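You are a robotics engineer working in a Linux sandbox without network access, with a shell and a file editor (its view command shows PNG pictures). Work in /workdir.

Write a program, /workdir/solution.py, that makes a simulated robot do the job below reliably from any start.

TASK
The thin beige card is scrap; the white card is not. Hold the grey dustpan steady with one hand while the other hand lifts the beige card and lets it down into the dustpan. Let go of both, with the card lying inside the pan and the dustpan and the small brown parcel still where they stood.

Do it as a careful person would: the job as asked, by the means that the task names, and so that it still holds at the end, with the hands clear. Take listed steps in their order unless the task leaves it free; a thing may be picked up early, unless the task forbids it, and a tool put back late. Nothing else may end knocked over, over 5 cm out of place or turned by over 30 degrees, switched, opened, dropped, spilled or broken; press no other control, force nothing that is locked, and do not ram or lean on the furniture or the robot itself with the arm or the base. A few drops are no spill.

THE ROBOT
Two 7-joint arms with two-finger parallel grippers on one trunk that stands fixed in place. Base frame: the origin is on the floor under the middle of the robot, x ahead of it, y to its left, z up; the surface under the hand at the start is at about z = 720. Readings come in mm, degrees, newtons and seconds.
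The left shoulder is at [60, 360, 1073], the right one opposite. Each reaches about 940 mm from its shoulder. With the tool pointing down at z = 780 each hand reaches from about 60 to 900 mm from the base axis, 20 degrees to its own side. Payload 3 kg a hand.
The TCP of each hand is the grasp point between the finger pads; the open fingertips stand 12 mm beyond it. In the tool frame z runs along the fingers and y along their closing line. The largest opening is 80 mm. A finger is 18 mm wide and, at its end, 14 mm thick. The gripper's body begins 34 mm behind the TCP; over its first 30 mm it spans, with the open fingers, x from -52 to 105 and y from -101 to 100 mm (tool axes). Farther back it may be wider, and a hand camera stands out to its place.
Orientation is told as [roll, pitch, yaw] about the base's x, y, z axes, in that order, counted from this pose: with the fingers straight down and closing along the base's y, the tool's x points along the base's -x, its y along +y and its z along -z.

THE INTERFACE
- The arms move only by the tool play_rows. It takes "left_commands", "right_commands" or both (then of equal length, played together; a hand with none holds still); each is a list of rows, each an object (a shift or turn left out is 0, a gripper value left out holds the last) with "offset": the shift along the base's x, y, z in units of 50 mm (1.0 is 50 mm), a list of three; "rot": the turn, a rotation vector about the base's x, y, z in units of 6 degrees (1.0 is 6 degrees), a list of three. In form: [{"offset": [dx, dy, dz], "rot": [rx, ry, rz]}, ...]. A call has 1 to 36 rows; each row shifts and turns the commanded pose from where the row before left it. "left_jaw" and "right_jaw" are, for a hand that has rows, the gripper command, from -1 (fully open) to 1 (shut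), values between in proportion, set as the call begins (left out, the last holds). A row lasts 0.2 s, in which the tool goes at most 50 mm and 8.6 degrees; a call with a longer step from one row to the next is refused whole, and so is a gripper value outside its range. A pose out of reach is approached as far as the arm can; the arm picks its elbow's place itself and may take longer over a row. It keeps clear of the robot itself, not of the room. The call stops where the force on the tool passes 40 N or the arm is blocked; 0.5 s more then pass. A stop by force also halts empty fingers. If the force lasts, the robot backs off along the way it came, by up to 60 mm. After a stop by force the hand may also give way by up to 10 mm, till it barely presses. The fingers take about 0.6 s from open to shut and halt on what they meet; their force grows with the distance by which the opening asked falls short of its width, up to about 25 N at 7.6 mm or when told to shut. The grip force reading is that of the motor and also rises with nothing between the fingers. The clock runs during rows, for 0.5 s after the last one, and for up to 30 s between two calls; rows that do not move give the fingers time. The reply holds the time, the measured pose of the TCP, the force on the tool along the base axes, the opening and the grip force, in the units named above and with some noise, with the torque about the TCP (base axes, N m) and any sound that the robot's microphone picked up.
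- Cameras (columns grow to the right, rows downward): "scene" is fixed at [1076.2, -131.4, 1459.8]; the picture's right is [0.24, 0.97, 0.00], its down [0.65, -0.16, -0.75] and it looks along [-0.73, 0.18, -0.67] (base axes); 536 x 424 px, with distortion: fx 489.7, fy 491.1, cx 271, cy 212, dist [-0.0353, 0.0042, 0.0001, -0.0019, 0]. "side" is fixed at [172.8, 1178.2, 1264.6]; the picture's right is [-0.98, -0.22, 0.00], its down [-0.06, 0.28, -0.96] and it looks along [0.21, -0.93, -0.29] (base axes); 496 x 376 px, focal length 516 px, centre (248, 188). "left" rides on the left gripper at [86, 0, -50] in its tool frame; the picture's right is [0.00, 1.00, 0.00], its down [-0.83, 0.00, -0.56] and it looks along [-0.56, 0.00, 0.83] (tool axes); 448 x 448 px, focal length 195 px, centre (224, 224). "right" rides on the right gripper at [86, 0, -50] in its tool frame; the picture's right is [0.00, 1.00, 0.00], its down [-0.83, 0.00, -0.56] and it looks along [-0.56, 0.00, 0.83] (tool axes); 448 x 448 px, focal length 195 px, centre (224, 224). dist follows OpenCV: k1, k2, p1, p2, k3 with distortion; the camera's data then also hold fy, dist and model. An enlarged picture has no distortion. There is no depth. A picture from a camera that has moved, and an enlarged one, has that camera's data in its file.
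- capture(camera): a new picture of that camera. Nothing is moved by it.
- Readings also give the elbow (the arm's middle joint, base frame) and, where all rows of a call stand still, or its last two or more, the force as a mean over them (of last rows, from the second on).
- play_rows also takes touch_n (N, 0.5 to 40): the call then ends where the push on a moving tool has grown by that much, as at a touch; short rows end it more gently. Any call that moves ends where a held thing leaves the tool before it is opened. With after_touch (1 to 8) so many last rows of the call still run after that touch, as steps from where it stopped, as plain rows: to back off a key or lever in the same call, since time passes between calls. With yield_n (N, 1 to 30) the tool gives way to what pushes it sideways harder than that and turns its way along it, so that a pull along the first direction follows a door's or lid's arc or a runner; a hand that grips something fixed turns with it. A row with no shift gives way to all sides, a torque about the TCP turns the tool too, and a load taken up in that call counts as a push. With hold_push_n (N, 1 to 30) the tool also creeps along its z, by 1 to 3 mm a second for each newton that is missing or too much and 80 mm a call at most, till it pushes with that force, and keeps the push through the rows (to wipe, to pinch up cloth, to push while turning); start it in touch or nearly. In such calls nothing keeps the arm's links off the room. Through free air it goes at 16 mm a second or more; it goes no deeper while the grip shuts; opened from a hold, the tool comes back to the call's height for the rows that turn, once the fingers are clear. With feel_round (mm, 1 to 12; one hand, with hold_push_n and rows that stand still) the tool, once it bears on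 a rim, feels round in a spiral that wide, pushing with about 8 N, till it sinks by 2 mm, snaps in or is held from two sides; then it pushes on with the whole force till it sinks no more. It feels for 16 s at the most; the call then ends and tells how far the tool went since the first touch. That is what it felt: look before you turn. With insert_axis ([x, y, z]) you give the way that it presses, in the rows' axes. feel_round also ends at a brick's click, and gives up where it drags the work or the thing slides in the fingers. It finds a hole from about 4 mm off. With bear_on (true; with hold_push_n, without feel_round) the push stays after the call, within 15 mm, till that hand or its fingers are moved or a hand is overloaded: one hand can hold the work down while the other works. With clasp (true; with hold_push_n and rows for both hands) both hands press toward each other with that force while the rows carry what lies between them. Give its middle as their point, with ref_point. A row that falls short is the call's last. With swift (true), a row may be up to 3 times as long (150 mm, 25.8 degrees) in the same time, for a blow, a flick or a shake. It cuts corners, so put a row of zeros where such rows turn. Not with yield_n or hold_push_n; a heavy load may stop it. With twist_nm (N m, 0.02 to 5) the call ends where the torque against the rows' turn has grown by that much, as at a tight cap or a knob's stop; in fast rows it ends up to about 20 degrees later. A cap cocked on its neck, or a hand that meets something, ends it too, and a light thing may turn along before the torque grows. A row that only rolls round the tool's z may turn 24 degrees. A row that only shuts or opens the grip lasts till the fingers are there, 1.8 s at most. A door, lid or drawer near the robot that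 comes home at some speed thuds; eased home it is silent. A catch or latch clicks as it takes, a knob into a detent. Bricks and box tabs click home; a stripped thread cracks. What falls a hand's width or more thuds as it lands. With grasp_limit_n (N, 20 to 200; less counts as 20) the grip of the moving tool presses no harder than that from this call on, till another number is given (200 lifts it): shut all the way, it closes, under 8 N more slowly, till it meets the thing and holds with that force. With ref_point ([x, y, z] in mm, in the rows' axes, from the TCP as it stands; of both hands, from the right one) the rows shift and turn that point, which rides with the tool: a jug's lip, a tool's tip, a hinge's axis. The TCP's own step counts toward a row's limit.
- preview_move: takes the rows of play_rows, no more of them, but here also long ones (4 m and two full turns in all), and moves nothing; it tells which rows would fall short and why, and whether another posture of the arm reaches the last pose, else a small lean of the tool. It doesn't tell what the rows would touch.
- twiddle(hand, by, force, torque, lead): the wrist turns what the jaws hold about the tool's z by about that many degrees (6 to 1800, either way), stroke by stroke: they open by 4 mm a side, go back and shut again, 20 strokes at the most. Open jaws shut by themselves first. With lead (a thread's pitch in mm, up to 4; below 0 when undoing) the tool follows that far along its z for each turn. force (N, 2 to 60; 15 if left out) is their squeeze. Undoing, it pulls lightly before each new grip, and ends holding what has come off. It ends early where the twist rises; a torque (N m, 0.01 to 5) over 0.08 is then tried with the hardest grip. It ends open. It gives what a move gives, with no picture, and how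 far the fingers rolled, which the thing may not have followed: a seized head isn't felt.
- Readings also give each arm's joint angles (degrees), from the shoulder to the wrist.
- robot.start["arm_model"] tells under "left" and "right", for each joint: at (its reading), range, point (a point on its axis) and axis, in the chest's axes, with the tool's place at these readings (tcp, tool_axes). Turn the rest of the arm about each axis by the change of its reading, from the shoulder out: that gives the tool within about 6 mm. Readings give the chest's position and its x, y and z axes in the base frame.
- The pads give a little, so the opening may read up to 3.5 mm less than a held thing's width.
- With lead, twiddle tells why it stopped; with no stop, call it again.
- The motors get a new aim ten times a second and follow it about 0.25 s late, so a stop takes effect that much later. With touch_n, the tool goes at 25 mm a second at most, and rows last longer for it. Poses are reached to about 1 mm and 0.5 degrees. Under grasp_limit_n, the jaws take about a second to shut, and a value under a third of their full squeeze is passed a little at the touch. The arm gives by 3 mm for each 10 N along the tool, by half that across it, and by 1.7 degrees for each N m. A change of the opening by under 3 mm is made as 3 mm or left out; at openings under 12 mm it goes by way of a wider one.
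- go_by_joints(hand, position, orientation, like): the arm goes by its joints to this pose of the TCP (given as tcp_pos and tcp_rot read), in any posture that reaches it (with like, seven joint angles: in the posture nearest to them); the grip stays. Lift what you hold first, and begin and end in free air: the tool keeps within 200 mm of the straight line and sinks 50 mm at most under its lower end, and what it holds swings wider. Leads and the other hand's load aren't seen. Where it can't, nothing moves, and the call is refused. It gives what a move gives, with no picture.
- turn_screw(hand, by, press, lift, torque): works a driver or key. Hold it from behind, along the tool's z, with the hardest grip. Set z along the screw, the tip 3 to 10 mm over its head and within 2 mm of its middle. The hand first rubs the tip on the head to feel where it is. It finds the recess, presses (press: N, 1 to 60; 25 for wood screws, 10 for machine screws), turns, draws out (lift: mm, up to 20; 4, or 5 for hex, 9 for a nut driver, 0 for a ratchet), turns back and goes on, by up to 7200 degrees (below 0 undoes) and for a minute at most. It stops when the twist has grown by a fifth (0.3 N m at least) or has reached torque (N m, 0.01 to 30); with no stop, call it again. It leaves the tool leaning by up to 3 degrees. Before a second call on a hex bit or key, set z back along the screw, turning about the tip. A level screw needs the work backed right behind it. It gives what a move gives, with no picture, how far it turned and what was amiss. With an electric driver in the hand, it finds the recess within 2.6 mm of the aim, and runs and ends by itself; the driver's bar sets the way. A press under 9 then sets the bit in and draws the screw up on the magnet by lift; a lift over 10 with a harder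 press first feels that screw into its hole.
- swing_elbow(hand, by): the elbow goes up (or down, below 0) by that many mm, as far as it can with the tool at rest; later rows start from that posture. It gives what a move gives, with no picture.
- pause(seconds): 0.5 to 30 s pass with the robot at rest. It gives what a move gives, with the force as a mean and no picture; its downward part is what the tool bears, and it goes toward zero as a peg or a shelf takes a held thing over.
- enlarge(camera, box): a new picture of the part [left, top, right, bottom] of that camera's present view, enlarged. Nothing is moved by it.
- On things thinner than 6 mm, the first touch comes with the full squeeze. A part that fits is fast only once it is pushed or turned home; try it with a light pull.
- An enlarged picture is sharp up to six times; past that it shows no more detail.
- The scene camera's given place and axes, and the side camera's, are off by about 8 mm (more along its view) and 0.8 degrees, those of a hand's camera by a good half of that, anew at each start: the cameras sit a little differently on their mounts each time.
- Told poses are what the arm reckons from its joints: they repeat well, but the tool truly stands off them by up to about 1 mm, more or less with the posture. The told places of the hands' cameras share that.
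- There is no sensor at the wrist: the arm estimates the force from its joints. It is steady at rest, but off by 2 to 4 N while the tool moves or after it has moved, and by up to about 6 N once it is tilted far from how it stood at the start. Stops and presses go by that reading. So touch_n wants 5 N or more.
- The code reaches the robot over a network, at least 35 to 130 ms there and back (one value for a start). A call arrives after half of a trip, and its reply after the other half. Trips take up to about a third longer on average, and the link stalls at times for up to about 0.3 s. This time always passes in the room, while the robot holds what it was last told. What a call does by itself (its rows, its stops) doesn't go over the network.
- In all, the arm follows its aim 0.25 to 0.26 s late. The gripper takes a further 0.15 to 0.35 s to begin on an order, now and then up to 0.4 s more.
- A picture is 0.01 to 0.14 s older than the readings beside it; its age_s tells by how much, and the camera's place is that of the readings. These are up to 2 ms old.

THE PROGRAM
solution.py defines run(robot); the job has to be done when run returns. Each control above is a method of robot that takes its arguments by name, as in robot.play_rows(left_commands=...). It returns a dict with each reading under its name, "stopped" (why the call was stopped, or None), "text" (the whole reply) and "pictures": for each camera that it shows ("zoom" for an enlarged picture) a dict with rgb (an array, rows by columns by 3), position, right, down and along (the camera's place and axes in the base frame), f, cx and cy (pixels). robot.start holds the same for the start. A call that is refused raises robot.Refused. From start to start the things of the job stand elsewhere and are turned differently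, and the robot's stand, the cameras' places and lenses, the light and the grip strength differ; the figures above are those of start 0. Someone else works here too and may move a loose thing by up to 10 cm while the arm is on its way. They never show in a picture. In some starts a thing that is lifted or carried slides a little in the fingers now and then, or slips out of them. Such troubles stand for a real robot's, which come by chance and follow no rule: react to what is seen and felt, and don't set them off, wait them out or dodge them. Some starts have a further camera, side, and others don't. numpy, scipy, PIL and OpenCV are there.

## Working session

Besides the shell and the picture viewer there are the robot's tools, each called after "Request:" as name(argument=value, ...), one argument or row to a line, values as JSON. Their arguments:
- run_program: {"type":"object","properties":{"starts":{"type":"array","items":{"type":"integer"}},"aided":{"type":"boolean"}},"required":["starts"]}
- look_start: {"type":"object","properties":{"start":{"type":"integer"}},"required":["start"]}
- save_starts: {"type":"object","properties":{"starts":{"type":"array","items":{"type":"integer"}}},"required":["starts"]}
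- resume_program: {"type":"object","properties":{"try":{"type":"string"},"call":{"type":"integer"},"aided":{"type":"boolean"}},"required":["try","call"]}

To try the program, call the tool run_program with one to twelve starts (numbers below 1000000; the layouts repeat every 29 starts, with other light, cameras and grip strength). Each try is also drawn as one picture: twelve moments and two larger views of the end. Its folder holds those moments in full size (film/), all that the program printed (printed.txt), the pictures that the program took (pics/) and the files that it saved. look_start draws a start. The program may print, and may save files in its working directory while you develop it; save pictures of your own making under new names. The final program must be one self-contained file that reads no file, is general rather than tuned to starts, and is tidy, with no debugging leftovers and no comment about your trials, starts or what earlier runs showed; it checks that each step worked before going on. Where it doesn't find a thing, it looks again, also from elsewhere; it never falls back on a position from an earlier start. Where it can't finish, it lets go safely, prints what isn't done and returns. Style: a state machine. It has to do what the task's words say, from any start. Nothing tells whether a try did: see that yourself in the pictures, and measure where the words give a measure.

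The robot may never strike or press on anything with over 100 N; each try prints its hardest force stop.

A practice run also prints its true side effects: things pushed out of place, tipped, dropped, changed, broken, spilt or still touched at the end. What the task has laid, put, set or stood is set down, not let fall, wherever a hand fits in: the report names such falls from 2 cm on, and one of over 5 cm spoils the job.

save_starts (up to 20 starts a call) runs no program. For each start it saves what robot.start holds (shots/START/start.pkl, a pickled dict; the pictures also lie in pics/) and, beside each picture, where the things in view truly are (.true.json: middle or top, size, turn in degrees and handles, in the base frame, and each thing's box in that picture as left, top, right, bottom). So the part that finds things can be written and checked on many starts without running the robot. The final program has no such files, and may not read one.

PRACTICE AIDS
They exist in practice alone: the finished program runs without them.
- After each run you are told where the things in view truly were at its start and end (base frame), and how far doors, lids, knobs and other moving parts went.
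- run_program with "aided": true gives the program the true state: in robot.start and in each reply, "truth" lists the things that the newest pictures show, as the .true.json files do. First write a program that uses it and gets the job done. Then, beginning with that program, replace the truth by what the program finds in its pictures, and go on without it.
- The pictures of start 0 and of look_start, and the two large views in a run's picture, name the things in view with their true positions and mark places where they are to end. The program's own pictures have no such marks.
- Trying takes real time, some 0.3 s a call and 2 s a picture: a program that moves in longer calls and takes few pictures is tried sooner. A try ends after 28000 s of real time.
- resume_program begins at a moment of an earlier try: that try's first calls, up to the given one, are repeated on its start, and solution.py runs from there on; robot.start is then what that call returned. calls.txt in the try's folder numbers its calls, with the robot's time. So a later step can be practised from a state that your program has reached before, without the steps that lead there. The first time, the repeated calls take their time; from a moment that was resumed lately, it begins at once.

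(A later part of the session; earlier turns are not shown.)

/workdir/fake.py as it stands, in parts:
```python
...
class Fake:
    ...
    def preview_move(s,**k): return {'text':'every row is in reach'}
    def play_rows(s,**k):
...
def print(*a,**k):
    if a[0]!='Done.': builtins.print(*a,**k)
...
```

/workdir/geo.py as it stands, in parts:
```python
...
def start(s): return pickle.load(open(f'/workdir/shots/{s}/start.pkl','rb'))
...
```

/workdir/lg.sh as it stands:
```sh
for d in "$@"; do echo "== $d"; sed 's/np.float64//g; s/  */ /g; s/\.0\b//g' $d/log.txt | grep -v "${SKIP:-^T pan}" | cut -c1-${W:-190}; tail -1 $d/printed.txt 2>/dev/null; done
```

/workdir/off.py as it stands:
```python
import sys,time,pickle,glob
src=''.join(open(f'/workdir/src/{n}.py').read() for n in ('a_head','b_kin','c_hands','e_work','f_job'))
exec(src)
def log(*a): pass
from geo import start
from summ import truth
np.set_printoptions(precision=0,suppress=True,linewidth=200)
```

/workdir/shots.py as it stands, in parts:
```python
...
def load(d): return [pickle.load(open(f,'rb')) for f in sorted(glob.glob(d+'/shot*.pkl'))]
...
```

```bash
cd /workdir && cat src/d_see.py
```

```text
# ---------------------------------------------------------------- seeing

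STEP, RIDGE, ROUGH = range(3)       # an edge, a thin light line, and a rounded outline
SEARCH_CELL = 3.0
MOUNT_DOUBT = np.array([3.0, 3.0, 4.0, 0.35, 0.35, 0.35])   # of a camera's told place and axes
# Lightness and two hues, from the logarithms of red, green and blue.
SHADES = np.array([[0.3, 0.5, 0.2], [1.5, -1.5, 0.0], [0.0, 1.5, -1.5]], np.float32)


class Thing:
    """A thing's shape, as points along its edges."""

    def __init__(self, name, period, edges):
        self.name, self.period = name, period
        points, tangents, kinds = [], [], []
        for start, end, kind in edges:
            span = np.subtract(end, start)
            count = int(np.linalg.norm(span) / 6)
            points += list(start + np.outer((np.arange(count) + 1) / (count + 1), span))
            tangents += [span / np.linalg.norm(span)] * count
            kinds += [kind] * count
        self.points, self.tangents, self.kinds = map(np.array, (points, tangents, kinds))


def outline(half, z):
    corners = rectangle(half) + UP * z
    return [(corners[i - 1], corners[i], STEP) for i in range(4)]


def rim(x, y):
    return [x, y, wall_height(x) - 1.5]


# The edges lie as the cameras see them, which for rounded ones is a little inside the thing.
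CARD = Thing("beige card", 180, outline(CARD_HALF, -0.3))
PARCEL = Thing("parcel", 180, outline(PARCEL_HALF - [0, 1], PARCEL_HEIGHT - 3) + [
    ([x, -PARCEL_HALF[1], PARCEL_HEIGHT - 1], [x, PARCEL_HALF[1], PARCEL_HEIGHT - 1], STEP)
    for x in (-TAPE_HALF_WIDTH, TAPE_HALF_WIDTH)])
PAN = Thing("dustpan", 360, [
    (rim(PAN_BACK, -PAN_SIDE), rim(PAN_BACK, PAN_SIDE), RIDGE),
    *((rim(a, y), rim(b, y), RIDGE)
      for y in (-PAN_SIDE, PAN_SIDE) for a, b in ((PAN_BACK, 10), (10, 150))),
    ([PAN_LIP, -PAN_SIDE, PAN_FLOOR + 2], [PAN_LIP, PAN_SIDE, PAN_FLOOR + 2], STEP),
    ([PAN_FRONT, -PAN_SIDE, 0], [PAN_FRONT, PAN_SIDE, 0], STEP),
    *(([-160, y, handle_height(-160)], [-50, y, handle_height(-50)], ROUGH)
      for y in (-HANDLE_RADIUS, HANDLE_RADIUS))])

# A thing's place, its points whose edges were met, their pixels and normals, and their share.
Sighting = collections.namedtuple("Sighting", "view place points pixels normals support")


class View:
    """A picture and its camera; a mount is a correction of the camera's place and axes."""

    def __init__(self, picture):
        self.image = np.log(np.float32(picture["rgb"]) + 12) @ SHADES.T
        self.position = np.array(picture["position"], float)
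        self.axes = np.array([picture[name] for name in ("right", "down", "along")], float).T
        self.focal, self.centre = picture["f"], np.array([picture["cx"], picture["cy"]], float)
        self.size = np.array(self.image.shape[1::-1])

    def project(self, mount, points):
        """Pixels of points, and the mm that a pixel spans there."""
        local = (((points - self.position) @ self.axes - mount[:3])
                 @ Rotation.from_rotvec(mount[3:], degrees=True).as_matrix())
        scale = np.maximum(local[..., 2], 1.0) / self.focal
        return local[..., :2] / scale[..., None] + self.centre, scale

    def shows(self, pixels, border=4):
        return ((pixels > border) & (pixels < self.size - border)).all(axis=-1)

    def sample(self, pixels):
        grid = np.float32(np.clip(pixels - 0.5, -1, self.size)).reshape(len(pixels), -1, 2)
        shades = cv2.remap(self.image, grid, None, cv2.INTER_LINEAR, None, cv2.BORDER_REPLICATE)
        return shades.reshape(pixels.shape[:-1] + (3,))

    def edge_map(self, mount, centre, cells):
        """Edges in a level plane, seen from above: their strength, at twice their angle."""
        ticks = (np.arange(4 * cells + 2) - 2 * cells - 0.5) * SEARCH_CELL / 2
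        points = centre + np.stack(np.meshgrid(ticks, ticks, [0.0], indexing="ij"), -1)[:, :, 0]
        pixels = self.project(mount, points)[0]
        plane = cv2.GaussianBlur(self.sample(pixels), (0, 0), 0.7)
        slopes = np.gradient(plane, axis=0) + 1j * np.gradient(plane, axis=1)
        edges = (slopes ** 2).sum(axis=-1) * self.shows(pixels)
        edges /= np.abs(edges) + 0.04 ** 2
        pair = cv2.GaussianBlur(np.dstack([edges.real, edges.imag]), (0, 0), 1.2)
        pair = cv2.resize(pair, (2 * cells + 1,) * 2, interpolation=cv2.INTER_AREA)
        return pair[..., 0] + 1j * pair[..., 1]

    def candidates(self, mount, thing, centre, reach, count):
        """The places within reach of a centre at which the thing's edges match best."""
        points, tangents = thing.points[::2], thing.tangents[::2]
        inner = int(reach / SEARCH_CELL)
        border = int(np.linalg.norm(points[:, :2], axis=1).max() / SEARCH_CELL) + 1
        levels = np.round(points[:, 2] / 10) * 10
        maps = {level: self.edge_map(mount, centre + UP * level, inner + border)
                for level in set(levels)}
        yaws = np.arange(-thing.period / 2, thing.period / 2, 2.5)
        size = 2 * inner + 1
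        scores = np.zeros((len(yaws), size, size), np.float32)
        for score, yaw in zip(scores, yaws):
            cells = np.round(points @ turn("z", yaw).T / SEARCH_CELL).astype(int) + border
            angles = np.radians(yaw) + np.arctan2(tangents[:, 1], tangents[:, 0])
            for (i, j, _), level, phase in zip(cells, levels, np.exp(-2j * angles)):
                score -= (maps[level][i:i + size, j:j + size] * np.complex64(phase)).real
        best, best_yaw = scores.max(axis=0), yaws[scores.argmax(axis=0)]
        for _ in range(count):
            i, j = np.unravel_index(best.argmax(), best.shape)
            shift = SEARCH_CELL * np.array([i - inner, j - inner, 0])
            yield np.append(centre + shift, best_yaw[i, j])
            best[max(i - 2, 0):i + 3, max(j - 2, 0):j + 3] = -np.inf

    def sight(self, mount, thing, place, reach, hidden=None):
        """Meet the thing's edges within reach of where they would be at a place."""
        points = to_world(place, thing.points)
        pixels, scale = self.project(mount, points)
        ahead = self.project(mount, to_world(place, thing.points + thing.tangents))[0] - pixels
        ahead /= np.linalg.norm(ahead, axis=1, keepdims=True) + 1e-9
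        normals = ahead @ [[0, 1], [-1, 0]]
        due = thing.kinds != ROUGH
        if hidden is not None:
            due &= outside(hidden, CARD_HALF, points) > 3
        pitch = np.maximum(0.5, 0.35 / scale)
        offsets = np.arange(-24, 25) * pitch[:, None]
        grid = (pixels[:, None, None] + offsets[..., None, None] * normals[:, None, None]
                + np.arange(-4, 5)[:, None] * (pitch[:, None] * ahead)[:, None, None])
        profile = self.sample(grid).mean(axis=2)
        sharp, wide = (np.linalg.norm(np.roll(profile, k, 1) - np.roll(profile, -k, 1), axis=2)
                       for k in (2, 6))
        light = profile[..., 0]
        ridge = light - np.maximum(np.roll(light, 5, 1), np.roll(light, -5, 1))
        ridges = thing.kinds[:, None] == RIDGE
        response = np.where(ridges, light - (np.roll(light, 5, 1) + np.roll(light, -5, 1)) / 2, sharp)
        clarity = np.where(ridges, 2 * ridge, np.minimum(1.3 * sharp, wide))
        distance = offsets * scale[:, None]
        window = np.exp(-0.5 * (distance / np.maximum(reach, scale[:, None])) ** 2)
        peaks = (response >= np.roll(response, 1, 1)) & (response > np.roll(response, -1, 1))
        k = 6 + (response * window * peaks)[:, 6:-6].argmax(axis=1)
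        rows = np.arange(len(k))
        before, top, after = (response[rows, k + d] for d in (-1, 0, 1))
        fine = np.clip((after - before) / (2 * np.maximum(2 * top - before - after, 1e-6)), -1, 1)
        found = offsets[rows, k] + fine * pitch
        met = due & self.shows(pixels) & peaks[rows, k] & (top > 0.06)
        close = met & (np.abs(found) < np.maximum(1.0, 1.0 / scale))
        support = (np.clip(clarity[rows, k] / 0.1 - 0.8, 0, 1)[close].sum()
                   / max((due & self.shows(pixels)).sum(), 0.7 * due.sum()))
        return Sighting(self, place, thing.points[met], (pixels + found[:, None] * normals)[met],
                        normals[met], support)


def misfit(sighting, mount, place):
    pixels, scale = sighting.view.project(mount, to_world(place, sighting.points))
    return ((pixels - sighting.pixels) * sighting.normals).sum(axis=1) * scale


def adjust(mount, sightings, doubt):
    """The mount and the places that best explain each thing's list of sightings."""
    places = np.array([some[-1].place for some in sightings])

    def unpack(values):
        shifts = np.insert(values[6:].reshape(-1, 3), 2, 0.0, axis=1)
        return mount + values[:6] * doubt, list(places + shifts)

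    def residuals(values, slack):
        moved, spots = unpack(values)
        misfits = np.concatenate([misfit(sighting, moved, spot)
                                  for spot, some in zip(spots, sightings) for sighting in some])
        robust = np.sign(misfits) * slack * np.sqrt(np.log1p((misfits / slack) ** 2))
        return np.concatenate([robust / 1.2, values[:6], values[6:] / 30])

    values = np.zeros(6 + 3 * len(places))
    for slack in (5.0, 0.6) if len(sightings[0]) > 1 else (0.6,):
        values = least_squares(residuals, values, args=(slack,), max_nfev=15).x
    return unpack(values)


class Eyes:
    """Finds the things by their edges in the pictures of the two hand cameras."""

    ENOUGH = 0.65       # the share of a thing's edges that has to be met

    def __init__(self, robot):
        self.robot = robot
        self.mounts = {hand: np.zeros(6) for hand in ("left", "right")}
        self.doubts = {hand: MOUNT_DOUBT for hand in ("left", "right")}

    def view(self, hand):
        return View(self.robot.capture(camera=hand)["pictures"][hand])

    def fit(self, hand, view, thing, place, hidden=None):
        """Refine a place, and meet the thing's edges there."""
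        mount = self.mounts[hand]
        for reach in (4.0, 2.5, 1.5):
            sighting = view.sight(mount, thing, place, reach, hidden)
            mount, (place,) = adjust(self.mounts[hand], [[sighting]], self.doubts[hand])
        return view.sight(mount, thing, place, 2.5, hidden)

    def is_beige(self, hand, sighting):
        """Whether a card is yellowish, unlike the white card, and less red than the parcel."""
        grid = [[x, y, 0] for x in np.linspace(-30, 30, 7) for y in np.linspace(-52, 52, 9)]
        pixels = sighting.view.project(self.mounts[hand], to_world(sighting.place, grid))[0]
        _, red, yellow = sighting.view.sample(pixels[None])[0].T
        return np.mean((yellow > 0.15) & (red < 0.7 * yellow)) > 0.4

    def search(self, hand, view, thing, centre, reach, hidden=None):
        """The best sighting of a thing within reach of a centre, or None."""
        sightings = [self.fit(hand, view, thing, place, hidden)
                     for place in view.candidates(self.mounts[hand], thing, centre, reach, 6)]
        log("  search", thing.name, [(round(s.support, 2), s.place[[0, 1, 3]]) for s in sorted(sightings, key=lambda s: -s.support)[:2]])
        return max((sighting for sighting in sightings if sighting.support > self.ENOUGH
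                    and (thing is not CARD or self.is_beige(hand, sighting))),
                   key=lambda sighting: sighting.support, default=None)

    def look(self, hand):
        """Sightings of what is on a hand's side: the pan, or the parcel and the card on it."""
        view = self.view(hand)
        centre = np.array([450.0, 270.0 if hand == "left" else -270.0, TABLE_Z])
        if hand == "right":
            pan = self.search(hand, view, PAN, centre, 250)
            return pan and [pan]
        card = self.search(hand, view, CARD, centre + UP * (PARCEL_HEIGHT + 0.5), 250)
        parcel = card and self.search(hand, view, PARCEL, np.append(card.place[:2], TABLE_Z),
                                      PARCEL_HALF.max() + 20, card.place)
        return parcel and [parcel, card]

    def survey(self, hand, lookouts):
        """Places of what is seen alike from two lookouts; they show how the camera sits, too."""
        before = None
        for _ in lookouts:
            now = self.look(hand)
            if before and now and all(apart(a.place, b.place) < 25 for a, b in zip(before, now)):
                self.mounts[hand], places = adjust(np.zeros(6), list(zip(before, now)), MOUNT_DOUBT)
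                self.doubts[hand] = MOUNT_DOUBT / 5
                log("mount", hand, self.mounts[hand], *places)
                return places
            before = now or before
        return None

    def find(self, hand, thing, near, reach=130.0):
        """A thing's place near a point, or None."""
        sighting = self.search(hand, self.view(hand), thing, near[:3], reach)
        return sighting and sighting.place

    def still_sees(self, hand, thing, place):
        sighting = self.fit(hand, self.view(hand), thing, place)
        log("  still", thing.name, round(sighting.support, 2), sighting.place - place)
        return sighting.support > self.ENOUGH and apart(sighting.place, place) < 6
```

```bash
cd /workdir && SKIP='^zzz' W=220 sh lg.sh runs/012_start65 | head -70; ls runs/012_start65; cut -c1-160 runs/012_start65/calls.txt | tail -50
```

```text
== runs/012_start65
STATE survey 0
way left 0 0.2 0 [ 26.4 -27.1 -9.2 142.2 0.6 78.9 18.5]
 search beige card [((1), array([395.7, 193.2, -0.6])), ((0.66), array([396.7, 237.4, -0.7]))]
 search parcel [((0.9), array([445.1, 198.2, -0.5])), ((0.9), array([445.1, 198.3, -0.5]))]
way left 0 0.4 0 [ 40.1 -25.5 -21.8 144.6 -10.6 59.6 -64.3]
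 search beige card [((1), array([400.5, 200.5, -0.6])), ((0.75), array([604.6, 12.6, 82. ]))]
 search parcel [((0.76), array([449.8, 205.2, -0.6])), ((0.76), array([449.7, 205.1, -0.6]))]
mount left [ 0.4 2. 10.2 -0.1 0.1 -0.1] [451.1 198.9 720. -0.5] [401. 193.6 820.5 -0.5]
way right 0 0.1 0 [ -2.5 -27.3 10.1 142.1 6.2 79.9 4. ]
 search dustpan [((0.99), array([ 443.7, -294.9, -3.8])), ((0.99), array([ 443.7, -294.9, -3.8]))]
way right 0 0.4 0 [ 10.3 -27.6 -11.1 147.6 -5.9 59.6 -86.6]
 search dustpan [((0.98), array([ 444.4, -289. , -3.9])), ((0.98), array([ 444.4, -289. , -3.9]))]
mount right [ 1.3 -1.5 -3.2 0.1 0.2 -0. ] [ 441.7 -292.6 720. -3.8]
STATE hold_pan 20.4
way right 13 4 30.5 [ 6.7 12.2 5.4 161. -154.1 16. -10.7]
hold [-115, 0, 48.73] ((-180), array([ 0. , 0.4, -0. ]))
 search dustpan [((0.88), array([ 436.8, -294.1, -4.6])), ((0.88), array([ 436.8, -294.1, -4.6]))]
crowding 28.979077422208043 [ 6.6 12.3 5.4 160.9 -154.2 15.8 -10.7]
 search dustpan [((0.87), array([ 436.8, -293.4, -4.6])), ((0.87), array([ 436.8, -293.4, -4.6]))]
grip 22.1 [-1.1 0.8 0.9]
STATE seek_card 38.6
way left 0 0 0 [ 40.1 -25.5 -21.8 144.6 -10.6 59.6 -64.3]
 search beige card [((1), array([400.6, 193.2, -0.6])), ((0.56), array([401. , 238. , -0.5]))]
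 search parcel [((0.75), array([450.7, 198.4, -0.6])), ((0.63), array([450.7, 203.9, -0.5]))]
seen [450.7 198.4 720. -0.6] [400.6 193.2 820.5 -0.6]
STATE pinch_card 41.7
STATE turn_card 41.7
way left 0 1.2 2.7 [ 33.4 19.7 29.1 157.2 -100. 83.3 82.8]
 still beige card 0.66 [ 8.1 11.4 0. -0.6]
STATE seek_card 49.7
way left 0 0.5 0 [ 42.6 -25.9 -24. 144.6 -11.9 59.9 -63.3]
 search beige card [((0.97), array([484.1, 223.9, -1.6])), ((0.64), array([484.6, 238. , -1.6]))]
 search parcel [((0.77), array([450.9, 198.8, -0.6])), ((0.64), array([450.9, 204.4, -0.5]))]
seen [450.9 198.8 720. -0.6] [484.1 223.9 820.5 -1.6]
STATE pinch_card 58.9
STATE turn_card 58.9
STATE slide_card 58.9
way left 2 0.6 0 [ 41.5 -3.4 -17.6 150.1 6.3 47.2 17.6]
 still beige card 0.8 [-0.7 1.9 0. 0.3]
 push 0 4
 push 0.2 2.9
 push 0.1 2.9
 push 0.2 2.9
 push 0.1 2.1
 push 0.1 2.1
 push 0.6 0.9
 push 0.6 1
 push 0.6 1
 push 1.7 0.2
 push 0.7 0.2
 push 2.7 -0.3
 push 2.8 -0.4
 push 2.7 -0.5
 push 2.2 -0.3
 push 2.4 -0.5
 push 2.2 -0.4
 push 1.7 -0.2
 push 2.4 -0.4
 push 2 -0.5
 push 2.9 -0.4
 push 3.8 -0.5
 push 3.4 -0.5
 push 4.1 -0.8
STATE seek_card 110.8
way left 0 0.4 0 [ 45.8 -26.5 -27. 144.5 -13.5 60.2 -61.9]
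 search beige card [((0.97), array([438.4, 207.7, -2.6])), ((0.6), array([597.6, 22.2, 85. ]))]
 search parcel [((0.83), array([450.1, 198.2, -0.6])), ((0.83), array([450.1, 198.2, -0.6]))]
seen [450.1 198.2 720. -0.6] [438.4 207.7 820.5 -2.6]
STATE pinch_card 116.4
calls.txt
film
film.png
log.txt
pics
printed.txt
solution.py
189 300.9 s play_rows
190 301.2 s preview_move
191 304.8 s play_rows
192 304.8 s capture
193 307.1 s preview_move
194 310.0 s play_rows
195 311.6 s play_rows
196 312.7 s play_rows
197 312.8 s capture
198 315.4 s play_rows
199 317.9 s play_rows
200 320.3 s play_rows
201 323.1 s play_rows
202 324.9 s play_rows
203 325.1 s preview_move
204 327.6 s play_rows
205 327.7 s capture
206 328.4 s preview_move
207 331.1 s play_rows
208 332.7 s play_rows
209 334.3 s play_rows
210 334.3 s capture
211 336.7 s play_rows
212 338.5 s play_rows
213 343.6 s preview_move
214 349.2 s play_rows
215 351.2 s play_rows
216 352.0 s play_rows
217 353.8 s play_rows
218 382.4 s play_rows
219 410.3 s play_rows
220 437.7 s play_rows
221 464.4 s play_rows
222 493.3 s play_rows
223 518.2 s preview_move
224 522.9 s play_rows
225 525.5 s play_rows
226 528.0 s play_rows
227 531.6 s play_rows
228 534.3 s play_rows
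229 535.7 s play_rows
230 535.9 s preview_move
231 539.3 s play_rows
232 539.3 s capture
233 539.7 s preview_move
234 545.0 s play_rows
235 545.1 s capture
236 545.5 s preview_move
237 551.0 s play_rows
238 551.0 s capture
```

```bash
cd /workdir && SKIP='^zzz' W=220 sh lg.sh runs/012_start65 | tail -n +71 | grep -v '^ push' | head -120
```

```text
STATE turn_card 116.4
STATE slide_card 116.4
way left 2 0.5 0 [ 43.4 -3.4 -19.3 150.1 5.9 47.3 17.1]
 still beige card 0.86 [-0.3 1.8 0. -0.1]
STATE seek_card 167.8
way left 0 0.4 0 [ 47.8 -27. -28.9 144.5 -14.6 60.4 -61. ]
 search beige card [((1), array([422. , 201.7, -2.3])), ((0.68), array([601. , 19.9, 84.3]))]
 search parcel [((0.73), array([449.8, 197.7, -0.5])), ((0.73), array([449.8, 197.7, -0.5]))]
seen [449.8 197.7 720. -0.5] [422. 201.7 820.5 -2.3]
STATE pinch_card 173.7
STATE turn_card 173.7
STATE slide_card 173.7
way left 2 0.5 0 [ 44.8 -3.5 -20.6 150.1 5.9 47.2 17.5]
 still beige card 0.62 [-0.8 1.7 0. -0.1]
STATE seek_card 184.2
way left 0 0.3 0 [ 48.3 -27.1 -29.3 144.4 -14.9 60.5 -60.8]
 search beige card [((1), array([422.1, 202. , -2.1])), ((0.7), array([415.2, 202.3, -1.8]))]
 search parcel [((0.76), array([449.7, 198.3, -0.5])), ((0.76), array([449.7, 198.3, -0.6]))]
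seen [449.7 198.3 720. -0.5] [422.1 202. 820.5 -2.1]
STATE pinch_card 189.9
STATE turn_card 189.9
STATE slide_card 189.9
way left 2 0.5 0 [ 45.1 -3.6 -21.1 150.2 5.9 47.2 17.6]
STATE seek_card 222
way left 0 0.4 0 [ 49. -27.3 -30. 144.4 -15.3 60.6 -60.5]
 search beige card [((0.89), array([417.1, 199.8, -2.3])), ((0.66), array([414.1, 161.3, -3.8]))]
 search parcel [((0.75), array([449. , 197.7, -0.6])), ((0.73), array([449. , 197.7, -0.6]))]
seen [449. 197.7 720. -0.6] [417.1 199.8 820.5 -2.3]
STATE pinch_card 227.8
STATE turn_card 227.8
STATE slide_card 227.8
way left 2 0.5 0 [ 46. -3.6 -21.8 150.3 5.8 47.2 17.6]
 still beige card 0.72 [-1.3 1.4 0. -0.7]
STATE seek_card 261.6
way left 0 0.4 0 [ 50.2 -27.6 -31. 144.4 -15.9 60.7 -60. ]
 search beige card [((1), array([408.1, 196.9, -2.2])), ((0.64), array([484.7, 236.7, -1.7]))]
 search parcel [((0.75), array([448.5, 197.3, -0.4])), ((0.75), array([448.5, 197.3, -0.4]))]
seen [448.5 197.3 720. -0.4] [408.1 196.9 820.5 -2.2]
STATE pinch_card 267.3
STATE turn_card 267.3
STATE slide_card 267.3
way left 2 0.5 0 [ 47.2 -3.7 -22.9 150.3 5.7 47.2 17.9]
 still beige card 0.73 [-0.7 1.2 0. 0.1]
STATE seek_card 299.1
way left 0 0.4 0 [ 47.9 -27. -29. 144.5 -14.7 60.4 -61. ]
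 search beige card [((1), array([400.7, 195.7, -2.4])), ((0.68), array([401. , 202. , -2.4]))]
 search parcel [((0.73), array([448.2, 197.3, -0.4])), ((0.73), array([448.2, 197.3, -0.5]))]
seen [448.2 197.3 720. -0.4] [400.7 195.7 820.5 -2.4]
STATE pinch_card 304.8
STATE turn_card 304.8
way left 0 1.2 3.1 [ 38.4 19. 25. 157.1 -98.8 81.9 83.1]
 still beige card 1 [ 0.8 1.1 0. -0.2]
rim Grasp(along=-44, skew=(17.412986300200476), depth=(7.5)) 27.9 19 goal [383.7 131.8 820.5 18. ]
STATE seek_card 317.9
way left 0 0.6 0 [ 38.5 -25.2 -20.2 144.7 -9.8 59.5 -64.9]
 search beige card [((0.98), array([384.6, 133.1, 18.7])), ((0.73), array([386.6, 126.6, 18.8]))]
 search parcel [((0.69), array([448.1, 197.4, -0.5])), ((0.68), array([448.1, 197.4, -0.5]))]
seen [448.1 197.4 720. -0.5] [384.6 133.1 820.5 18.7]
STATE pinch_card 327.6
way left 0 0.9 0 [ 33.2 20.3 29.8 156.3 -99. 83.8 82.4]
 still beige card 0.88 [ 1.3 -0.2 0. -0.1]
firm Grasp(along=(12), skew=0, depth=(22)) True 29.9 19
STATE carry_card 338.5
way left 9 29.7 2.3 [ 27.1 80.9 50.2 60.7 -50.9 42.8 -112.5]
lay [ 40. -70. 3.] 266.19771198547664 29.7
STATE lay_card 349.2
TROUBLE the left hand did not arrive (it fell short)
STATE recover 352
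STATE carry_card 353.8
TROUBLE there is no clear way for the left hand
STATE recover 353.8
STATE carry_card 382.4
TROUBLE there is no clear way for the left hand
STATE recover 382.4
STATE carry_card 410.3
TROUBLE there is no clear way for the left hand
STATE recover 410.3
STATE carry_card 437.7
TROUBLE there is no clear way for the left hand
STATE recover 437.7
STATE carry_card 464.4
TROUBLE there is no clear way for the left hand
STATE recover 464.4
STATE carry_card 493.3
TROUBLE there is no clear way for the left hand
STATE give_up 493.3
way left 0 35.8 0 [ -15.7 57.6 68. 159.2 -122.8 123.4 69.6]
way left 0 27.2 0 [-80.3 71.6 116.8 139.2 -58. 92.3 -26. ]
 still parcel 0.62 [-0.1 0.3 0. -0. ]
way left 0 75.4 0 [-89. 43.2 111.3 116.3 -25.7 104.9 35. ]
 still parcel 0.67 [-0.5 0.6 0. 0.2]
way right 0 1.2 0 [ 5.7 -27.2 -6.8 147.7 -3.6 59.4 -88.5]
 still dustpan 0.98 [-1.4 -0.6 0. 0.1]
Not done: the beige card is not in the dustpan
```

View /workdir/runs/012_start65/film.png

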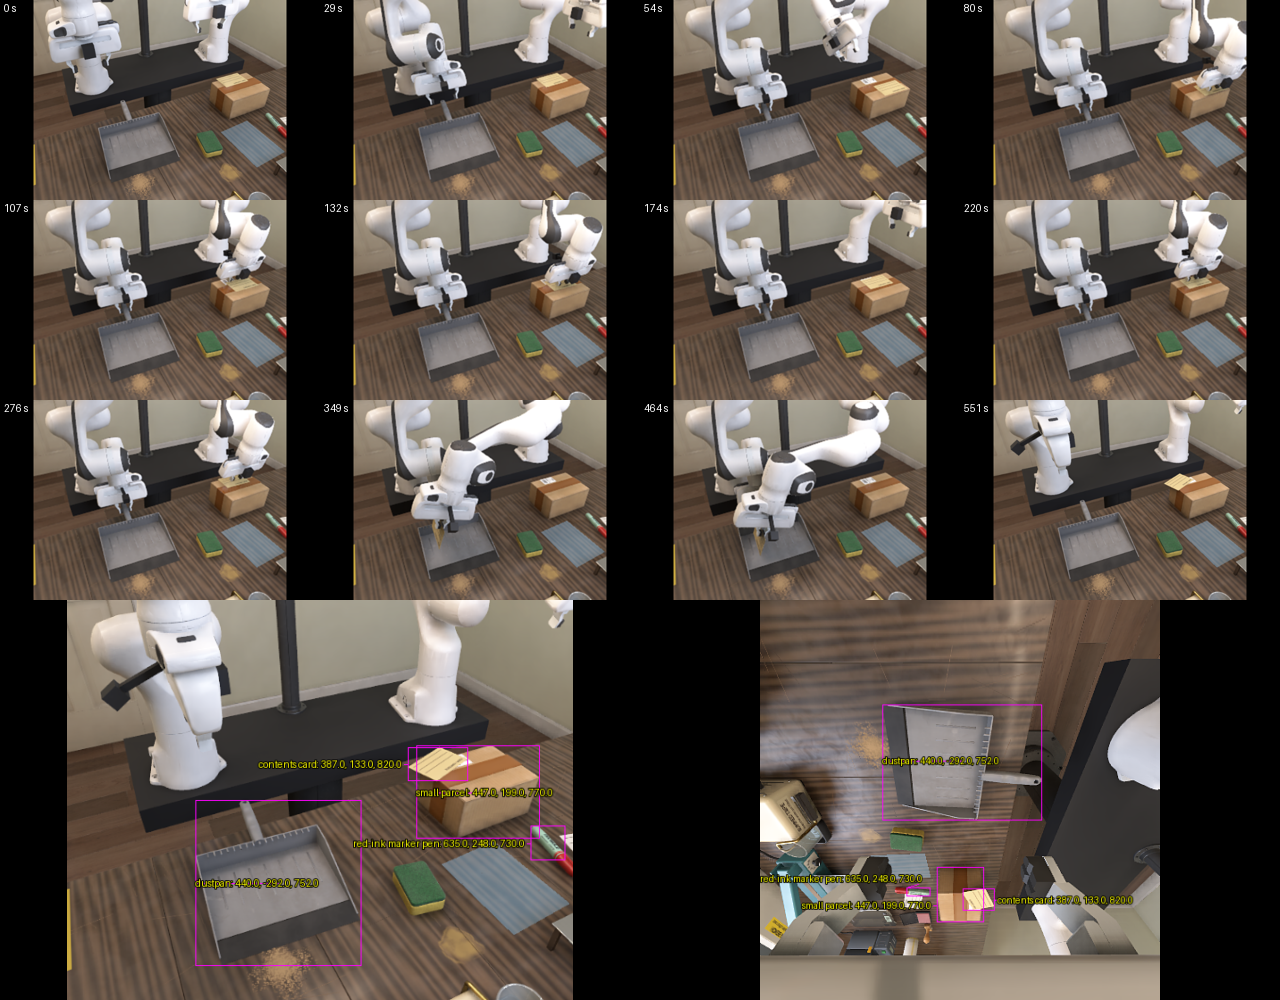

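```bash
cd /workdir && cp solution.py /tmp/sol_012.py && awk '/STATE slide_card/{n++; printf "\nstroke %d:", n} /^ push/{printf " %s/%s", $2, $3}' runs/012_start65/log.txt; echo; for d in runs/009_start32 runs/011_start36 runs/011_start43; do echo $d; awk '/STATE slide_card/{n++; printf "\nstroke %d:", n} /^ push/{printf " %s/%s", $2, $3} /^seen/{print "\n" $0}' $d/log.txt; done
cat > solution.py <<'E'
import numpy as np
def run(robot):
    s=robot.start
    print(s["text"][:1500])
    r=robot.preview_move(left_commands=[{"offset":[0,0,-0.24]}]*4)
    print(r["text"][:800])
    for i in range(4):
        r=robot.play_rows(left_commands=[{"offset":[0,0,-0.24]}])
        print(r["text"][:900])
E
```

```text
stroke 1: 0.0/4.0 0.2/2.9 0.1/2.9 0.2/2.9 0.1/2.1 0.1/2.1 0.6/0.9 0.6/1.0 0.6/1.0 1.7/0.2 0.7/0.2 2.7/-0.3 2.8/-0.4 2.7/-0.5 2.2/-0.3 2.4/-0.5 2.2/-0.4 1.7/-0.2 2.4/-0.4 2.0/-0.5 2.9/-0.4 3.8/-0.5 3.4/-0.5 4.1/-0.8
stroke 2: 0.0/3.7 0.0/3.7 0.1/2.6 0.1/2.7 0.1/2.7 0.1/2.0 0.2/2.0 -0.2/0.7 -0.2/0.7 -0.2/0.7 1.3/0.2 1.1/0.2 6.2/0.1 3.4/0.1 6.1/0.1 6.2/0.1 -1.8/0.1 1.4/0.1 6.1/0.1 -1.7/0.1 1.4/0.1 2.6/-0.6 2.4/-0.6 2.0/-0.4 2.5/-0.6 1.6/-0.7 4.0/-1.1 3.5/-0.9
stroke 3:
stroke 4: 0.0/2.8 0.4/2.0 0.4/2.0 0.5/2.0 0.5/1.1 0.5/1.1 0.8/0.2 0.8/0.2 2.3/-0.2 2.9/0.1 2.6/-0.1 3.3/-0.0 7.4/-0.0
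stroke 5: 0.0/2.9 0.0/2.9 -0.1/1.8 -0.1/1.8 0.0/1.8 -0.5/0.9 -0.5/0.9 0.2/-0.0 0.1/-0.0 3.1/-0.1 7.1/-0.0 -0.2/-0.0 3.3/-0.0 2.8/-0.6 2.0/-0.5 2.0/-0.5
stroke 6: 0.0/2.9 0.0/2.9 0.3/2.0 0.3/2.0 0.3/2.0 0.3/1.0 0.4/1.0 0.6/0.1 1.9/0.1 4.7/-0.0 -0.2/0.4 1.5/-0.3 1.7/-0.3 2.6/-0.5 2.4/-0.5
runs/009_start32

stroke 1: 0.0/3.4 0.1/3.3 0.0/2.4 0.1/2.4 0.0/2.4 1.4/1.2 1.4/1.2 0.8/0.1 0.7/0.1 0.7/0.1 5.8/-0.2 1.8/-0.1 3.2/-0.4 2.4/0.0 7.3/0.0 1.5/-0.2 1.5/-0.2 4.8/-0.3 4.6/-0.4 5.2/-0.5 3.2/-0.1 2.4/-0.3 0.3/0.2 1.7/-0.2 2.2/-0.6 4.4/-0.6 2.0/-0.5 4.8/-0.6
stroke 2: 0.0/3.5 -0.8/2.5 -0.8/2.5 -0.8/2.5 -1.3/1.6 -1.4/1.6 -0.7/0.5 -0.6/0.5 -0.7/0.5 -0.6/0.0 -0.4/0.0 1.8/0.0 4.1/-0.6 2.7/-0.5 2.9/-0.7 4.7/-0.5runs/011_start36

stroke 1: 0.0/3.2 0.0/3.1 -0.5/1.9 -0.6/1.9 0.3/0.8 0.2/0.8 0.3/0.8 1.5/0.3 1.6/0.3 1.8/-0.1 2.6/-0.2 3.3/-0.4 2.5/-0.3 2.4/-0.4 2.5/-0.3 3.7/-0.3 2.6/-0.5 3.5/-0.5 2.8/-0.3 3.3/-0.6
stroke 2: 0.0/3.4 0.1/3.4 -0.3/2.5 -0.2/2.5 -0.1/2.0 0.0/2.0 -0.3/1.1 -0.3/1.1 -0.8/0.2 -0.9/0.2 2.7/-0.2 6.1/0.1 0.5/0.2 0.2/0.2 1.0/-0.2 2.1/-0.3 2.9/-0.4 2.3/-0.4runs/011_start43

stroke 1: 0.0/3.5 0.2/2.3 0.2/2.3 0.0/2.3 0.5/1.7 0.5/1.7 0.7/0.4 0.5/0.4 0.4/0.4 3.0/0.1 1.3/0.0 1.4/0.0 1.9/-0.1 1.5/-0.2 1.4/-0.2 4.3/-0.6 5.1/-0.7 4.0/-0.6 4.8/-0.6 3.9/-0.4 3.2/-0.4 3.4/-0.5 3.2/-0.3
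stroke 2: 0.0/2.8 0.3/2.1 0.4/2.1 0.3/2.1 -0.8/1.0 -0.8/1.0 -0.7/0.3 -0.8/0.3 -0.8/0.3 5.2/0.1 1.4/0.1 2.7/-0.4 1.0/-0.1 2.7/-0.4 2.8/-0.7 2.8/-0.7
```

Request:
resume_program(
  try="012_start65",
  call=214,
)

```text
start 65: the program ran to its end; ended at 353 s after 5 calls; force stops 0; side effects: box card is still touched; dustpan is still touched; picture: runs/013_start65/film.png
truly, at the start (base frame, mm): dustpan middle [441.0, -291.0, 752.0], turned -4.0 degrees; contents card middle [400.0, 194.0, 820.0], turned -90.0 degrees; small parcel middle [450.0, 200.0, 770.0], turned -90.0 degrees; sponge middle [610.0, -60.0, 736.0]; polythene sleeve middle [660.0, 100.0, 720.0], its own corners [[561.0, 165.0, 720.0], [569.0, 25.0, 720.0], [759.0, 35.0, 720.0], [751.0, 175.0, 720.0]], 100% lying open
truly, at the end (base frame, mm): dustpan middle [440.0, -292.0, 752.0], turned -4.0 degrees; contents card middle [478.0, -353.0, 770.0], turned 176.0 degrees; sponge middle [610.0, -60.0, 736.0]; cushion machine switch middle [895.0, -470.0, 844.0], turned to -10.0 degrees (shut -10.0, open 10.0)
truly, parts that move: ink pad lid turns from 0 (shut) to 175 (open) degrees: 170 at the start, 170 to 170 on the way, 170 at the end; cushion machine switch turns from -10 (shut) to 10 (open) degrees: -10 at the start, -10 to -10 on the way, -10 at the end; tape dispenser lever turns from 0 (shut) to 65 (open) degrees: -0 at the start, -0 to -0 on the way, -0 at the end
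moment: [0.01, 0.04, -0.12]
right_width: 21.8
right_grip_force: 17.9
right_joint angles: [6.5, 12.2, 5.5, 160.9, -154.1, 15.8, -10.9]
right_elbow: [205.0, -335.0, 1364.0]
left joints allow a turn about the tool's z of: [100.0, -10.0]
chest position: [-0.0, 0.1, 1072.8]
chest axes: [[1.0, 0.0, 0.0], [0.0, 1.0, 0.0], [0.0, 0.0, 1.0]]
t: 351.5
left_tcp_pos: [490.7, -343.8, 820.3]
left_tcp_rot: [20.1, 0.1, 176.4]
left_force: [0.9, 0.9, 1.3]
left_moment: [-0.04, 0.16, 0.18]
left_width: 0.4
left_grip_force: 29.6
left_joint angles: [23.8, 87.4, 71.4, 56.6, -71.3, 56.7, -107.6]
left_elbow: [318.1, 161.1, 1061.1]
right_tcp_pos: [326.8, -284.5, 768.7]
right_tcp_rot: [0.0, 21.9, 176.2]
right_force: [-2.3, 0.6, -1.1]
right_moment: [-0.09, 0.05, -0.22]
right_width: 21.8
right_grip_force: 18.3
right_joint angles: [6.5, 12.2, 5.5, 160.9, -154.1, 15.8, -10.9]
right_elbow: [205.0, -335.0, 1364.0]
left joints allow a turn about the tool's z of: [100.0, -20.0]
chest position: [-0.0, 0.1, 1072.8]
chest axes: [[1.0, 0.0, 0.0], [0.0, 1.0, 0.0], [0.0, 0.0, 1.0]]
t: 352.5
left_tcp_pos: [489.9, -344.7, 807.2]
left_tcp_rot: [20.1, 0.1, 176.4]
left_force: [-0.8, 1.1, 1.2]
left_moment: [-0.12, -0.01, 0.4]
left_width: 0.4
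left_grip_force: 30.1
left_joint angles: [23.5, 92.1, 77.1, 55.2, -78.3, 58.9, -107.4]
left_elbow: [317.1, 159.9, 1043.1]
right_tcp_pos: [326.9, -284.5, 768.7]
right_tcp_rot: [0.0, 21.9, 176.2]
right_force: [-1.0, 1.2, -2.0]
right_moment: [-0.11, 0.05, -0.15]
right_width: 21.8
right_grip_force: 18.2
right_joint angles: [6.5, 12.2, 5.5, 160.9, -154.1, 15.8, -10.9]
right_elbow: [205.0, -335.0, 1364.0]
left joints allow a turn about the tool's z of: [100.0, 0.0]
chest position: [-0.0, 0.1, 1072.8]
chest axes: [[1.0, 0.0, 0.0], [0.0, 1.0, 0.0], [0.0, 0.0, 1.0]]
t: 353.3
left_tcp_pos: [490.5, -344.0, 795.8]
left_tcp_rot: [20.1, 0.1, 176.4]
left_force: [-0.3, 1.2, 0.9]
left_moment: [-0.11, -0.05, 0.26]
left_width: 0.4
left_grip_force: 30.1
left_joint angles: [24.0, 92.9, 76.4, 54.3, -78.2, 58.0, -107.9]
left_elbow: [315.0, 159.2, 1037.9]
right_tcp_pos: [326.8, -284.5, 768.7]
right_tcp_rot: [0.0, 21.9, 176.2]
right_force: [-1.1, 1.3, -1.9]
right_moment: [-0.1, 0.09, -0.09]
right_width: 21.8
right_grip_force: 17.9
right_joint angles: [6.5, 12.2, 5.5, 160.9, -154.1, 15.8, -10.9]
right_elbow: [205.0, -335.0, 1364.0]
left joints allow a turn about the tool's z of: [100.0, -30.0]
chest position: [-0.0, 0.1, 1072.8]
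chest axes: [[1.0, 0.0, 0.0], [0.0, 1.0, 0.0], [0.0, 0.0, 1.0]]
```

```bash
cd /workdir && grep -v '^right_\|^chest\|moment\|grip_force\|width' runs/013_start65/printed.txt | head -40; python3 - <<'E'
import pickle,numpy as np
s=pickle.load(open('shots/7/start.pkl','rb'))
print(np.array(s['arm_model']['left']['range']))
E
cat fake.py diag.py
```

```text
t: 349.2
left_tcp_pos: [490.7, -343.9, 843.1]
left_tcp_rot: [20.4, 0.0, 176.8]
left_force: [-0.1, 1.5, 0.7]
left_joint angles: [25.5, 78.7, 60.5, 59.2, -57.2, 52.1, -109.1]
left_elbow: [316.0, 158.0, 1094.9]
left joints allow a turn about the tool's z of: [100.0, -10.0]
every row is in reach
t: 350.4
left_tcp_pos: [490.8, -344.0, 831.8]
left_tcp_rot: [20.1, 0.1, 176.4]
left_force: [0.7, 1.1, 0.2]
left_joint angles: [24.5, 83.3, 66.3, 57.6, -64.7, 54.8, -108.4]
left_elbow: [318.0, 159.9, 1076.9]
left joints allow a turn about the tool's z of: [100.0, -10.0]
t: 351.5
left_tcp_pos: [490.7, -343.8, 820.3]
left_tcp_rot: [20.1, 0.1, 176.4]
left_force: [0.9, 0.9, 1.3]
left_joint angles: [23.8, 87.4, 71.4, 56.6, -71.3, 56.7, -107.6]
left_elbow: [318.1, 161.1, 1061.1]
left joints allow a turn about the tool's z of: [100.0, -20.0]
t: 352.5
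left_tcp_pos: [489.9, -344.7, 807.2]
left_tcp_rot: [20.1, 0.1, 176.4]
left_force: [-0.8, 1.1, 1.2]
left_joint angles: [23.5, 92.1, 77.1, 55.2, -78.3, 58.9, -107.4]
left_elbow: [317.1, 159.9, 1043.1]
left joints allow a turn about the tool's z of: [100.0, 0.0]
t: 353.3
left_tcp_pos: [490.5, -344.0, 795.8]
left_tcp_rot: [20.1, 0.1, 176.4]
left_force: [-0.3, 1.2, 0.9]
left_joint angles: [24.0, 92.9, 76.4, 54.3, -78.2, 58.0, -107.9]
left_elbow: [315.0, 159.2, 1037.9]
left joints allow a turn about the tool's z of: [100.0, -30.0]
[[-164.  164.]
 [ -99.   99.]
 [-164.  164.]
 [   6.  174.]
 [-164.  164.]
 [ -33.  179.]
 [-209.  119.]]
"""Offline dry run of the job's planning on a kinematic stand-in for the robot."""
exec(open('/workdir/off.py').read())
class Refused(Exception): pass
class Fake:
    Refused=Refused
    def __init__(s,n,move=None):
        s.start=start(n); s.arms={h:Arm(s.start,h) for h in('left','right')}
        s.q={h:np.array(s.start[h+'_joint angles'],float)[None] for h in s.arms}
        s.w={'left':80.,'right':80.}; s.t=0; s.held=None; s.move=move; s.mingap=1e9; s.odd=[0,0]
        T=truth(n); g=lambda nm:[t for t in T if t['name']==nm and (nm!='contents card' or t['centre'][2]>800)][0]
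        p=g('dustpan'); b=g('small parcel') if any(t['name']=='small parcel' for t in T) else {'centre':np.array(g('contents card')['centre'])+[50,6,0]}; c={'centre':np.array(b['centre'])+[-50,-6,0]}
        s.pan=np.array([*p['centre'][:2],720,p['yaw']],float); s.parcel=np.array([*b['centre'][:2],720,0.]); s.card=np.array([*c['centre'][:2],820.5,0.])
        if move is not None: s.card=s.parcel+[move[0],move[1],100.5,move[2]]
        s.pose={h:[a[0] for a in s.arms[h].forward(s.q[h])[:2]] for h in s.arms}
        s.start=dict(s.start); s.start.update(s.reply())
    def reply(s):
        r={'t':s.t,'stopped':None,'text':''}
        for h in s.arms:
            p,R=[a[0] for a in s.arms[h].forward(s.q[h])[:2]]
            f=0.
            if h=='left' and 30<s.w[h]<34: f=max(0,821-(p+12*R[:,2])[2]+9*abs(R[2,0]))*3
            r.update({h+'_tcp_pos':p,h+'_tcp_rot':Rotation.from_matrix(R@DOWN).as_euler('xyz',degrees=True),h+'_force':[0,0,f],h+'_width':s.w[h] if h=='left' or s.w[h]>1 else (22 if p[2]>755 else 3),h+'_grip_force':(30 if s.held is not None and h=='left' else 20)*(s.w[h]<1),h+'_joint angles':s.q[h][0]})
        return r
    def preview_move(s,**k): return {'text':'every row is in reach'}
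    def play_rows(s,**k):
        for h in s.arms:
            if h+'_jaw' in k:
                s.w[h]=(1-k[h+'_jaw'])*40
                if h=='left':
                    p,R=s.pose[h]
                    if s.w[h]<1 and np.linalg.norm(p-s.card[:3])<90: s.held=(R.T@(s.card[:3]-p),R.T@turn('z',s.card[3]))
                    elif s.w[h]>1: 
                        if s.held is not None and s.card[2]<800: s.card[2]=723.5; s.card[:3]-=25*R[:,2]*[1,1,0]/np.linalg.norm(R[:2,2])
                        elif s.held is not None: s.card[2]=820.5
                        s.held=None
            for row in k.get(h+'_commands',[]):
                p,R=s.pose[h]; d=np.array(row['offset'])*50
                if h=='left' and s.reply()['left_force'][2]>1: s.card[:2]+=d[:2]*.8
                s.pose[h]=[p+d,Rotation.from_rotvec(np.array(row.get('rot',[0,0,0]))*6.,degrees=True).as_matrix()@R]
                for _ in range(2): s.q[h],m=s.arms[h].follow(s.q[h],s.pose[h][0][None],s.pose[h][1][None])
                s.t+=.2; s.odd=np.maximum(s.odd,[abs(s.q[a][0,[0,2]]).max() for a in s.arms])
                s.mingap=min(s.mingap,ball_gap(*[np.concatenate(s.arms[a].balls(s.q[a]),1) for a in s.arms])[0])
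                if h=='left' and s.held is not None:
                    p,R=s.pose[h]; A=R@s.held[1]; s.card=np.array([*(p+R@s.held[0]),np.degrees(np.arctan2(-A[0,1],A[1,1]))])
        s.t+=.5
        return s.reply()
class T_: pass
PAN,PARCEL,CARD=T_(),T_(),T_()
class Eyes:
    def __init__(s,robot,hands): s.r=robot
    def survey(s,hand,things,lookouts):
        for _ in zip(range(2),lookouts): pass
        return [s.r.pan.copy()] if hand=='right' else s.find_parcel_and_card()
    def find_pan(s,*a): return s.r.pan.copy()
    def find_parcel_and_card(s,*a): return s.r.parcel.copy(),(s.r.card.copy() if s.r.card[2]>800 else None)
    def find_card_in(s,pan,h): return s.r.card.copy()
    def still_sees(s,*a): return True
    def note(s,*a): pass
LOG=[]
import builtins
def print(*a,**k):
    if a[0]!='Done.': builtins.print(*a,**k)
def log(*a): LOG.append(a)
def dry(n,move=None,verbose=False):
    LOG.clear(); r=Fake(n,move); t=time.process_time(); err=''
    j=Job(r)
    try: j.run()
    except Trouble as e: err='FAIL '+str(e)
    st=''.join(a[1][0] for a in LOG if a[0]=='STATE'); err+=' '.join(j.undone)
    ways=[a for a in LOG if a[0]=='way']
    rq=[a[5] for a in ways if a[1]=='right']
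    hold=[a for a in LOG if a[0]=='hold'][-1]
    print(n,'pan',r.pan[[0,1,3]],'parcel',r.parcel[:2],st,'costs',[int(a[3]) for a in ways if a[3]>6],'hold',hold[1][:2],int(hold[2][0]),int(hold[2][1][1]*57.3),[int(a[1]) for a in LOG if a[0]=='crowding'],rq[2] if len(rq)>2 else '',[int(H) for H in r.odd],'gap %.0f cpu %.0f'%(r.mingap,time.process_time()-t),err,flush=True)
    if verbose:
        for a in LOG: print(*a)
if __name__=='__main__':
    for n in map(int,sys.argv[1:]): dry(n)
exec(open('fake.py').read().split("if __name__")[0])
def explain(H,hand,way,blocks,load=None):
    arm=H.arms[hand]; other=H.balls('left' if hand=='right' else 'right'); out=[]
    q=H.read(hand,'joint angles'); bl=[PLATFORM,TALL_CLUTTER,*blocks]
    for k,route in enumerate([way.vias+way.work[:1]]+[[w] for w in way.work[1:]]):
        for i,(q,miss) in enumerate(rehearse(arm,q,[route])):
            tr,fo,fi=arm.balls(q); mv=np.concatenate([fo,fi],1)
            if load is not None and k==0:
                tcp,tool=arm.forward(q)[:2]; mv=np.concatenate([mv,np.insert(tcp[:,None]+load@tool.transpose(0,2,1),3,5.,axis=2)],1)
            B=bl+[LOW_CLUTTER if k==0 else TABLE]
            g=[block_gap(mv if k==0 else fo,[b])[0] for b in B]
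            v=dict(block=(min(g),2),self=(ball_gap(tr,mv[:,7:])[0],5),j13=(85-abs(q[0,[0,2]]).max(),0),other=(ball_gap(mv,other)[0],8),miss=(12-miss[0],0))
            out+=[f'{k}.{i}:{n}{np.argmin(g) if n=="block" else ""}={a:.0f}' for n,(a,b) in v.items() if a<b]
    return ' '.join(out[:3]+['..']+out[-2:])
if __name__=='__main__':
    r=Fake(int(sys.argv[1])); j=Job(r); st=j.survey
    while st!=j.carry_card: st=st()
    H=j.hands; print(j.grasp,j.card,H.read('left','joint angles'),H.read('right','joint angles'))
    O=list(lays(j.pan,j.grasp))
    for w in sorted(H.ways('left',[laying(l,j.grasp) for l in O],j.blocks(),60,held_card(j.grasp)),key=lambda w:w.cost)[:6]:
        print(int(O[w.option].direction),to_local(j.pan,O[w.option].foot)[:2],int(w.cost),w.postures[-1],explain(H,'left',w,j.blocks(),held_card(j.grasp)))
```

```bash
cd /workdir && cat > solution.py <<'E'
import numpy as np
def run(robot):
    def sh(r): print(r["t"],r["left_tcp_pos"],r["left_tcp_rot"],r["left_joint angles"],r.get("stopped"),[l for l in r["text"].split("\n") if not l.startswith(("left_","right_","chest","t:"))])
    sh(robot.start)
    for i in range(2):
        sh(robot.play_rows(left_commands=[{"offset":[0,0,0]}]*2))
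E
```

```text
(no output)
```

Request:
resume_program(
  try="012_start65",
  call=215,
)

```text
start 65: the program ran to its end; ended at 353 s after 2 calls; force stops 0; side effects: box card is still touched; dustpan is still touched; picture: runs/014_start65/film.png
truly, at the start (base frame, mm): dustpan middle [441.0, -291.0, 752.0], turned -4.0 degrees; contents card middle [400.0, 194.0, 820.0], turned -90.0 degrees; small parcel middle [450.0, 200.0, 770.0], turned -90.0 degrees; sponge middle [610.0, -60.0, 736.0]; polythene sleeve middle [660.0, 100.0, 720.0], its own corners [[561.0, 165.0, 720.0], [569.0, 25.0, 720.0], [759.0, 35.0, 720.0], [751.0, 175.0, 720.0]], 100% lying open
truly, at the end (base frame, mm): dustpan middle [440.0, -292.0, 752.0], turned -4.0 degrees; contents card middle [477.0, -353.0, 782.0], turned 176.0 degrees; sponge middle [610.0, -60.0, 736.0]
truly, parts that move: tape dispenser lever turns from 0 (shut) to 65 (open) degrees: -0 at the start, -0 to -0 on the way, -0 at the end
351.2 [490.3, -344.2, 807.5] [20.0, 0.1, 175.9] [22.9, 97.5, 86.5, 54.9, -88.2, 63.7, -107.7] None ['left hand out of reach, approached as far as the arm can: row 3 (row 3: the arm would meet the other arm; short by 7.0 mm and 0.0 degrees)', "left joints allow a turn about the tool's z of: [100.0, 0.0]"]
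352.2 [490.3, -344.3, 807.8] [20.0, 0.1, 175.9] [22.9, 97.4, 86.5, 54.9, -88.2, 63.7, -107.6] None ["left joints allow a turn about the tool's z of: [100.0, 0.0]"]
353.1 [490.3, -344.3, 807.7] [20.0, 0.1, 175.9] [22.9, 97.4, 86.5, 54.9, -88.2, 63.7, -107.6] None ["left joints allow a turn about the tool's z of: [100.0, 0.0]"]
```

Request:
resume_program(
  try="012_start65",
  call=216,
)

```text
start 65: the program ran to its end; ended at 354 s after 2 calls; force stops 0; side effects: box card is still touched; dustpan is still touched; picture: runs/015_start65/film.png
truly, at the start (base frame, mm): dustpan middle [441.0, -291.0, 752.0], turned -4.0 degrees; contents card middle [400.0, 194.0, 820.0], turned -90.0 degrees; small parcel middle [450.0, 200.0, 770.0], turned -90.0 degrees; sponge middle [610.0, -60.0, 736.0]; polythene sleeve middle [660.0, 100.0, 720.0], its own corners [[561.0, 165.0, 720.0], [569.0, 25.0, 720.0], [759.0, 35.0, 720.0], [751.0, 175.0, 720.0]], 100% lying open
truly, at the end (base frame, mm): dustpan middle [440.0, -292.0, 752.0], turned -4.0 degrees; contents card middle [477.0, -353.0, 782.0], turned 176.0 degrees; sponge middle [610.0, -60.0, 736.0]
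truly, parts that move: tape dispenser lever turns from 0 (shut) to 65 (open) degrees: -0 at the start, -0 to -0 on the way, -0 at the end
352.0 [490.3, -344.3, 807.8] [20.0, 0.1, 175.9] [22.9, 97.4, 86.5, 54.9, -88.2, 63.7, -107.6] None ['left hand out of reach, approached as far as the arm can: row 1 (row 1: the arm would meet the other arm; short by 8.0 mm and 0.0 degrees)', "left joints allow a turn about the tool's z of: [100.0, 0.0]"]
353.0 [490.3, -344.3, 807.7] [20.0, 0.1, 175.9] [22.9, 97.4, 86.5, 54.9, -88.2, 63.7, -107.6] None ["left joints allow a turn about the tool's z of: [100.0, 0.0]"]
353.9 [490.3, -344.3, 807.7] [20.0, 0.1, 175.9] [22.9, 97.4, 86.5, 54.9, -88.2, 63.7, -107.6] None ["left joints allow a turn about the tool's z of: [100.0, 0.0]"]
```

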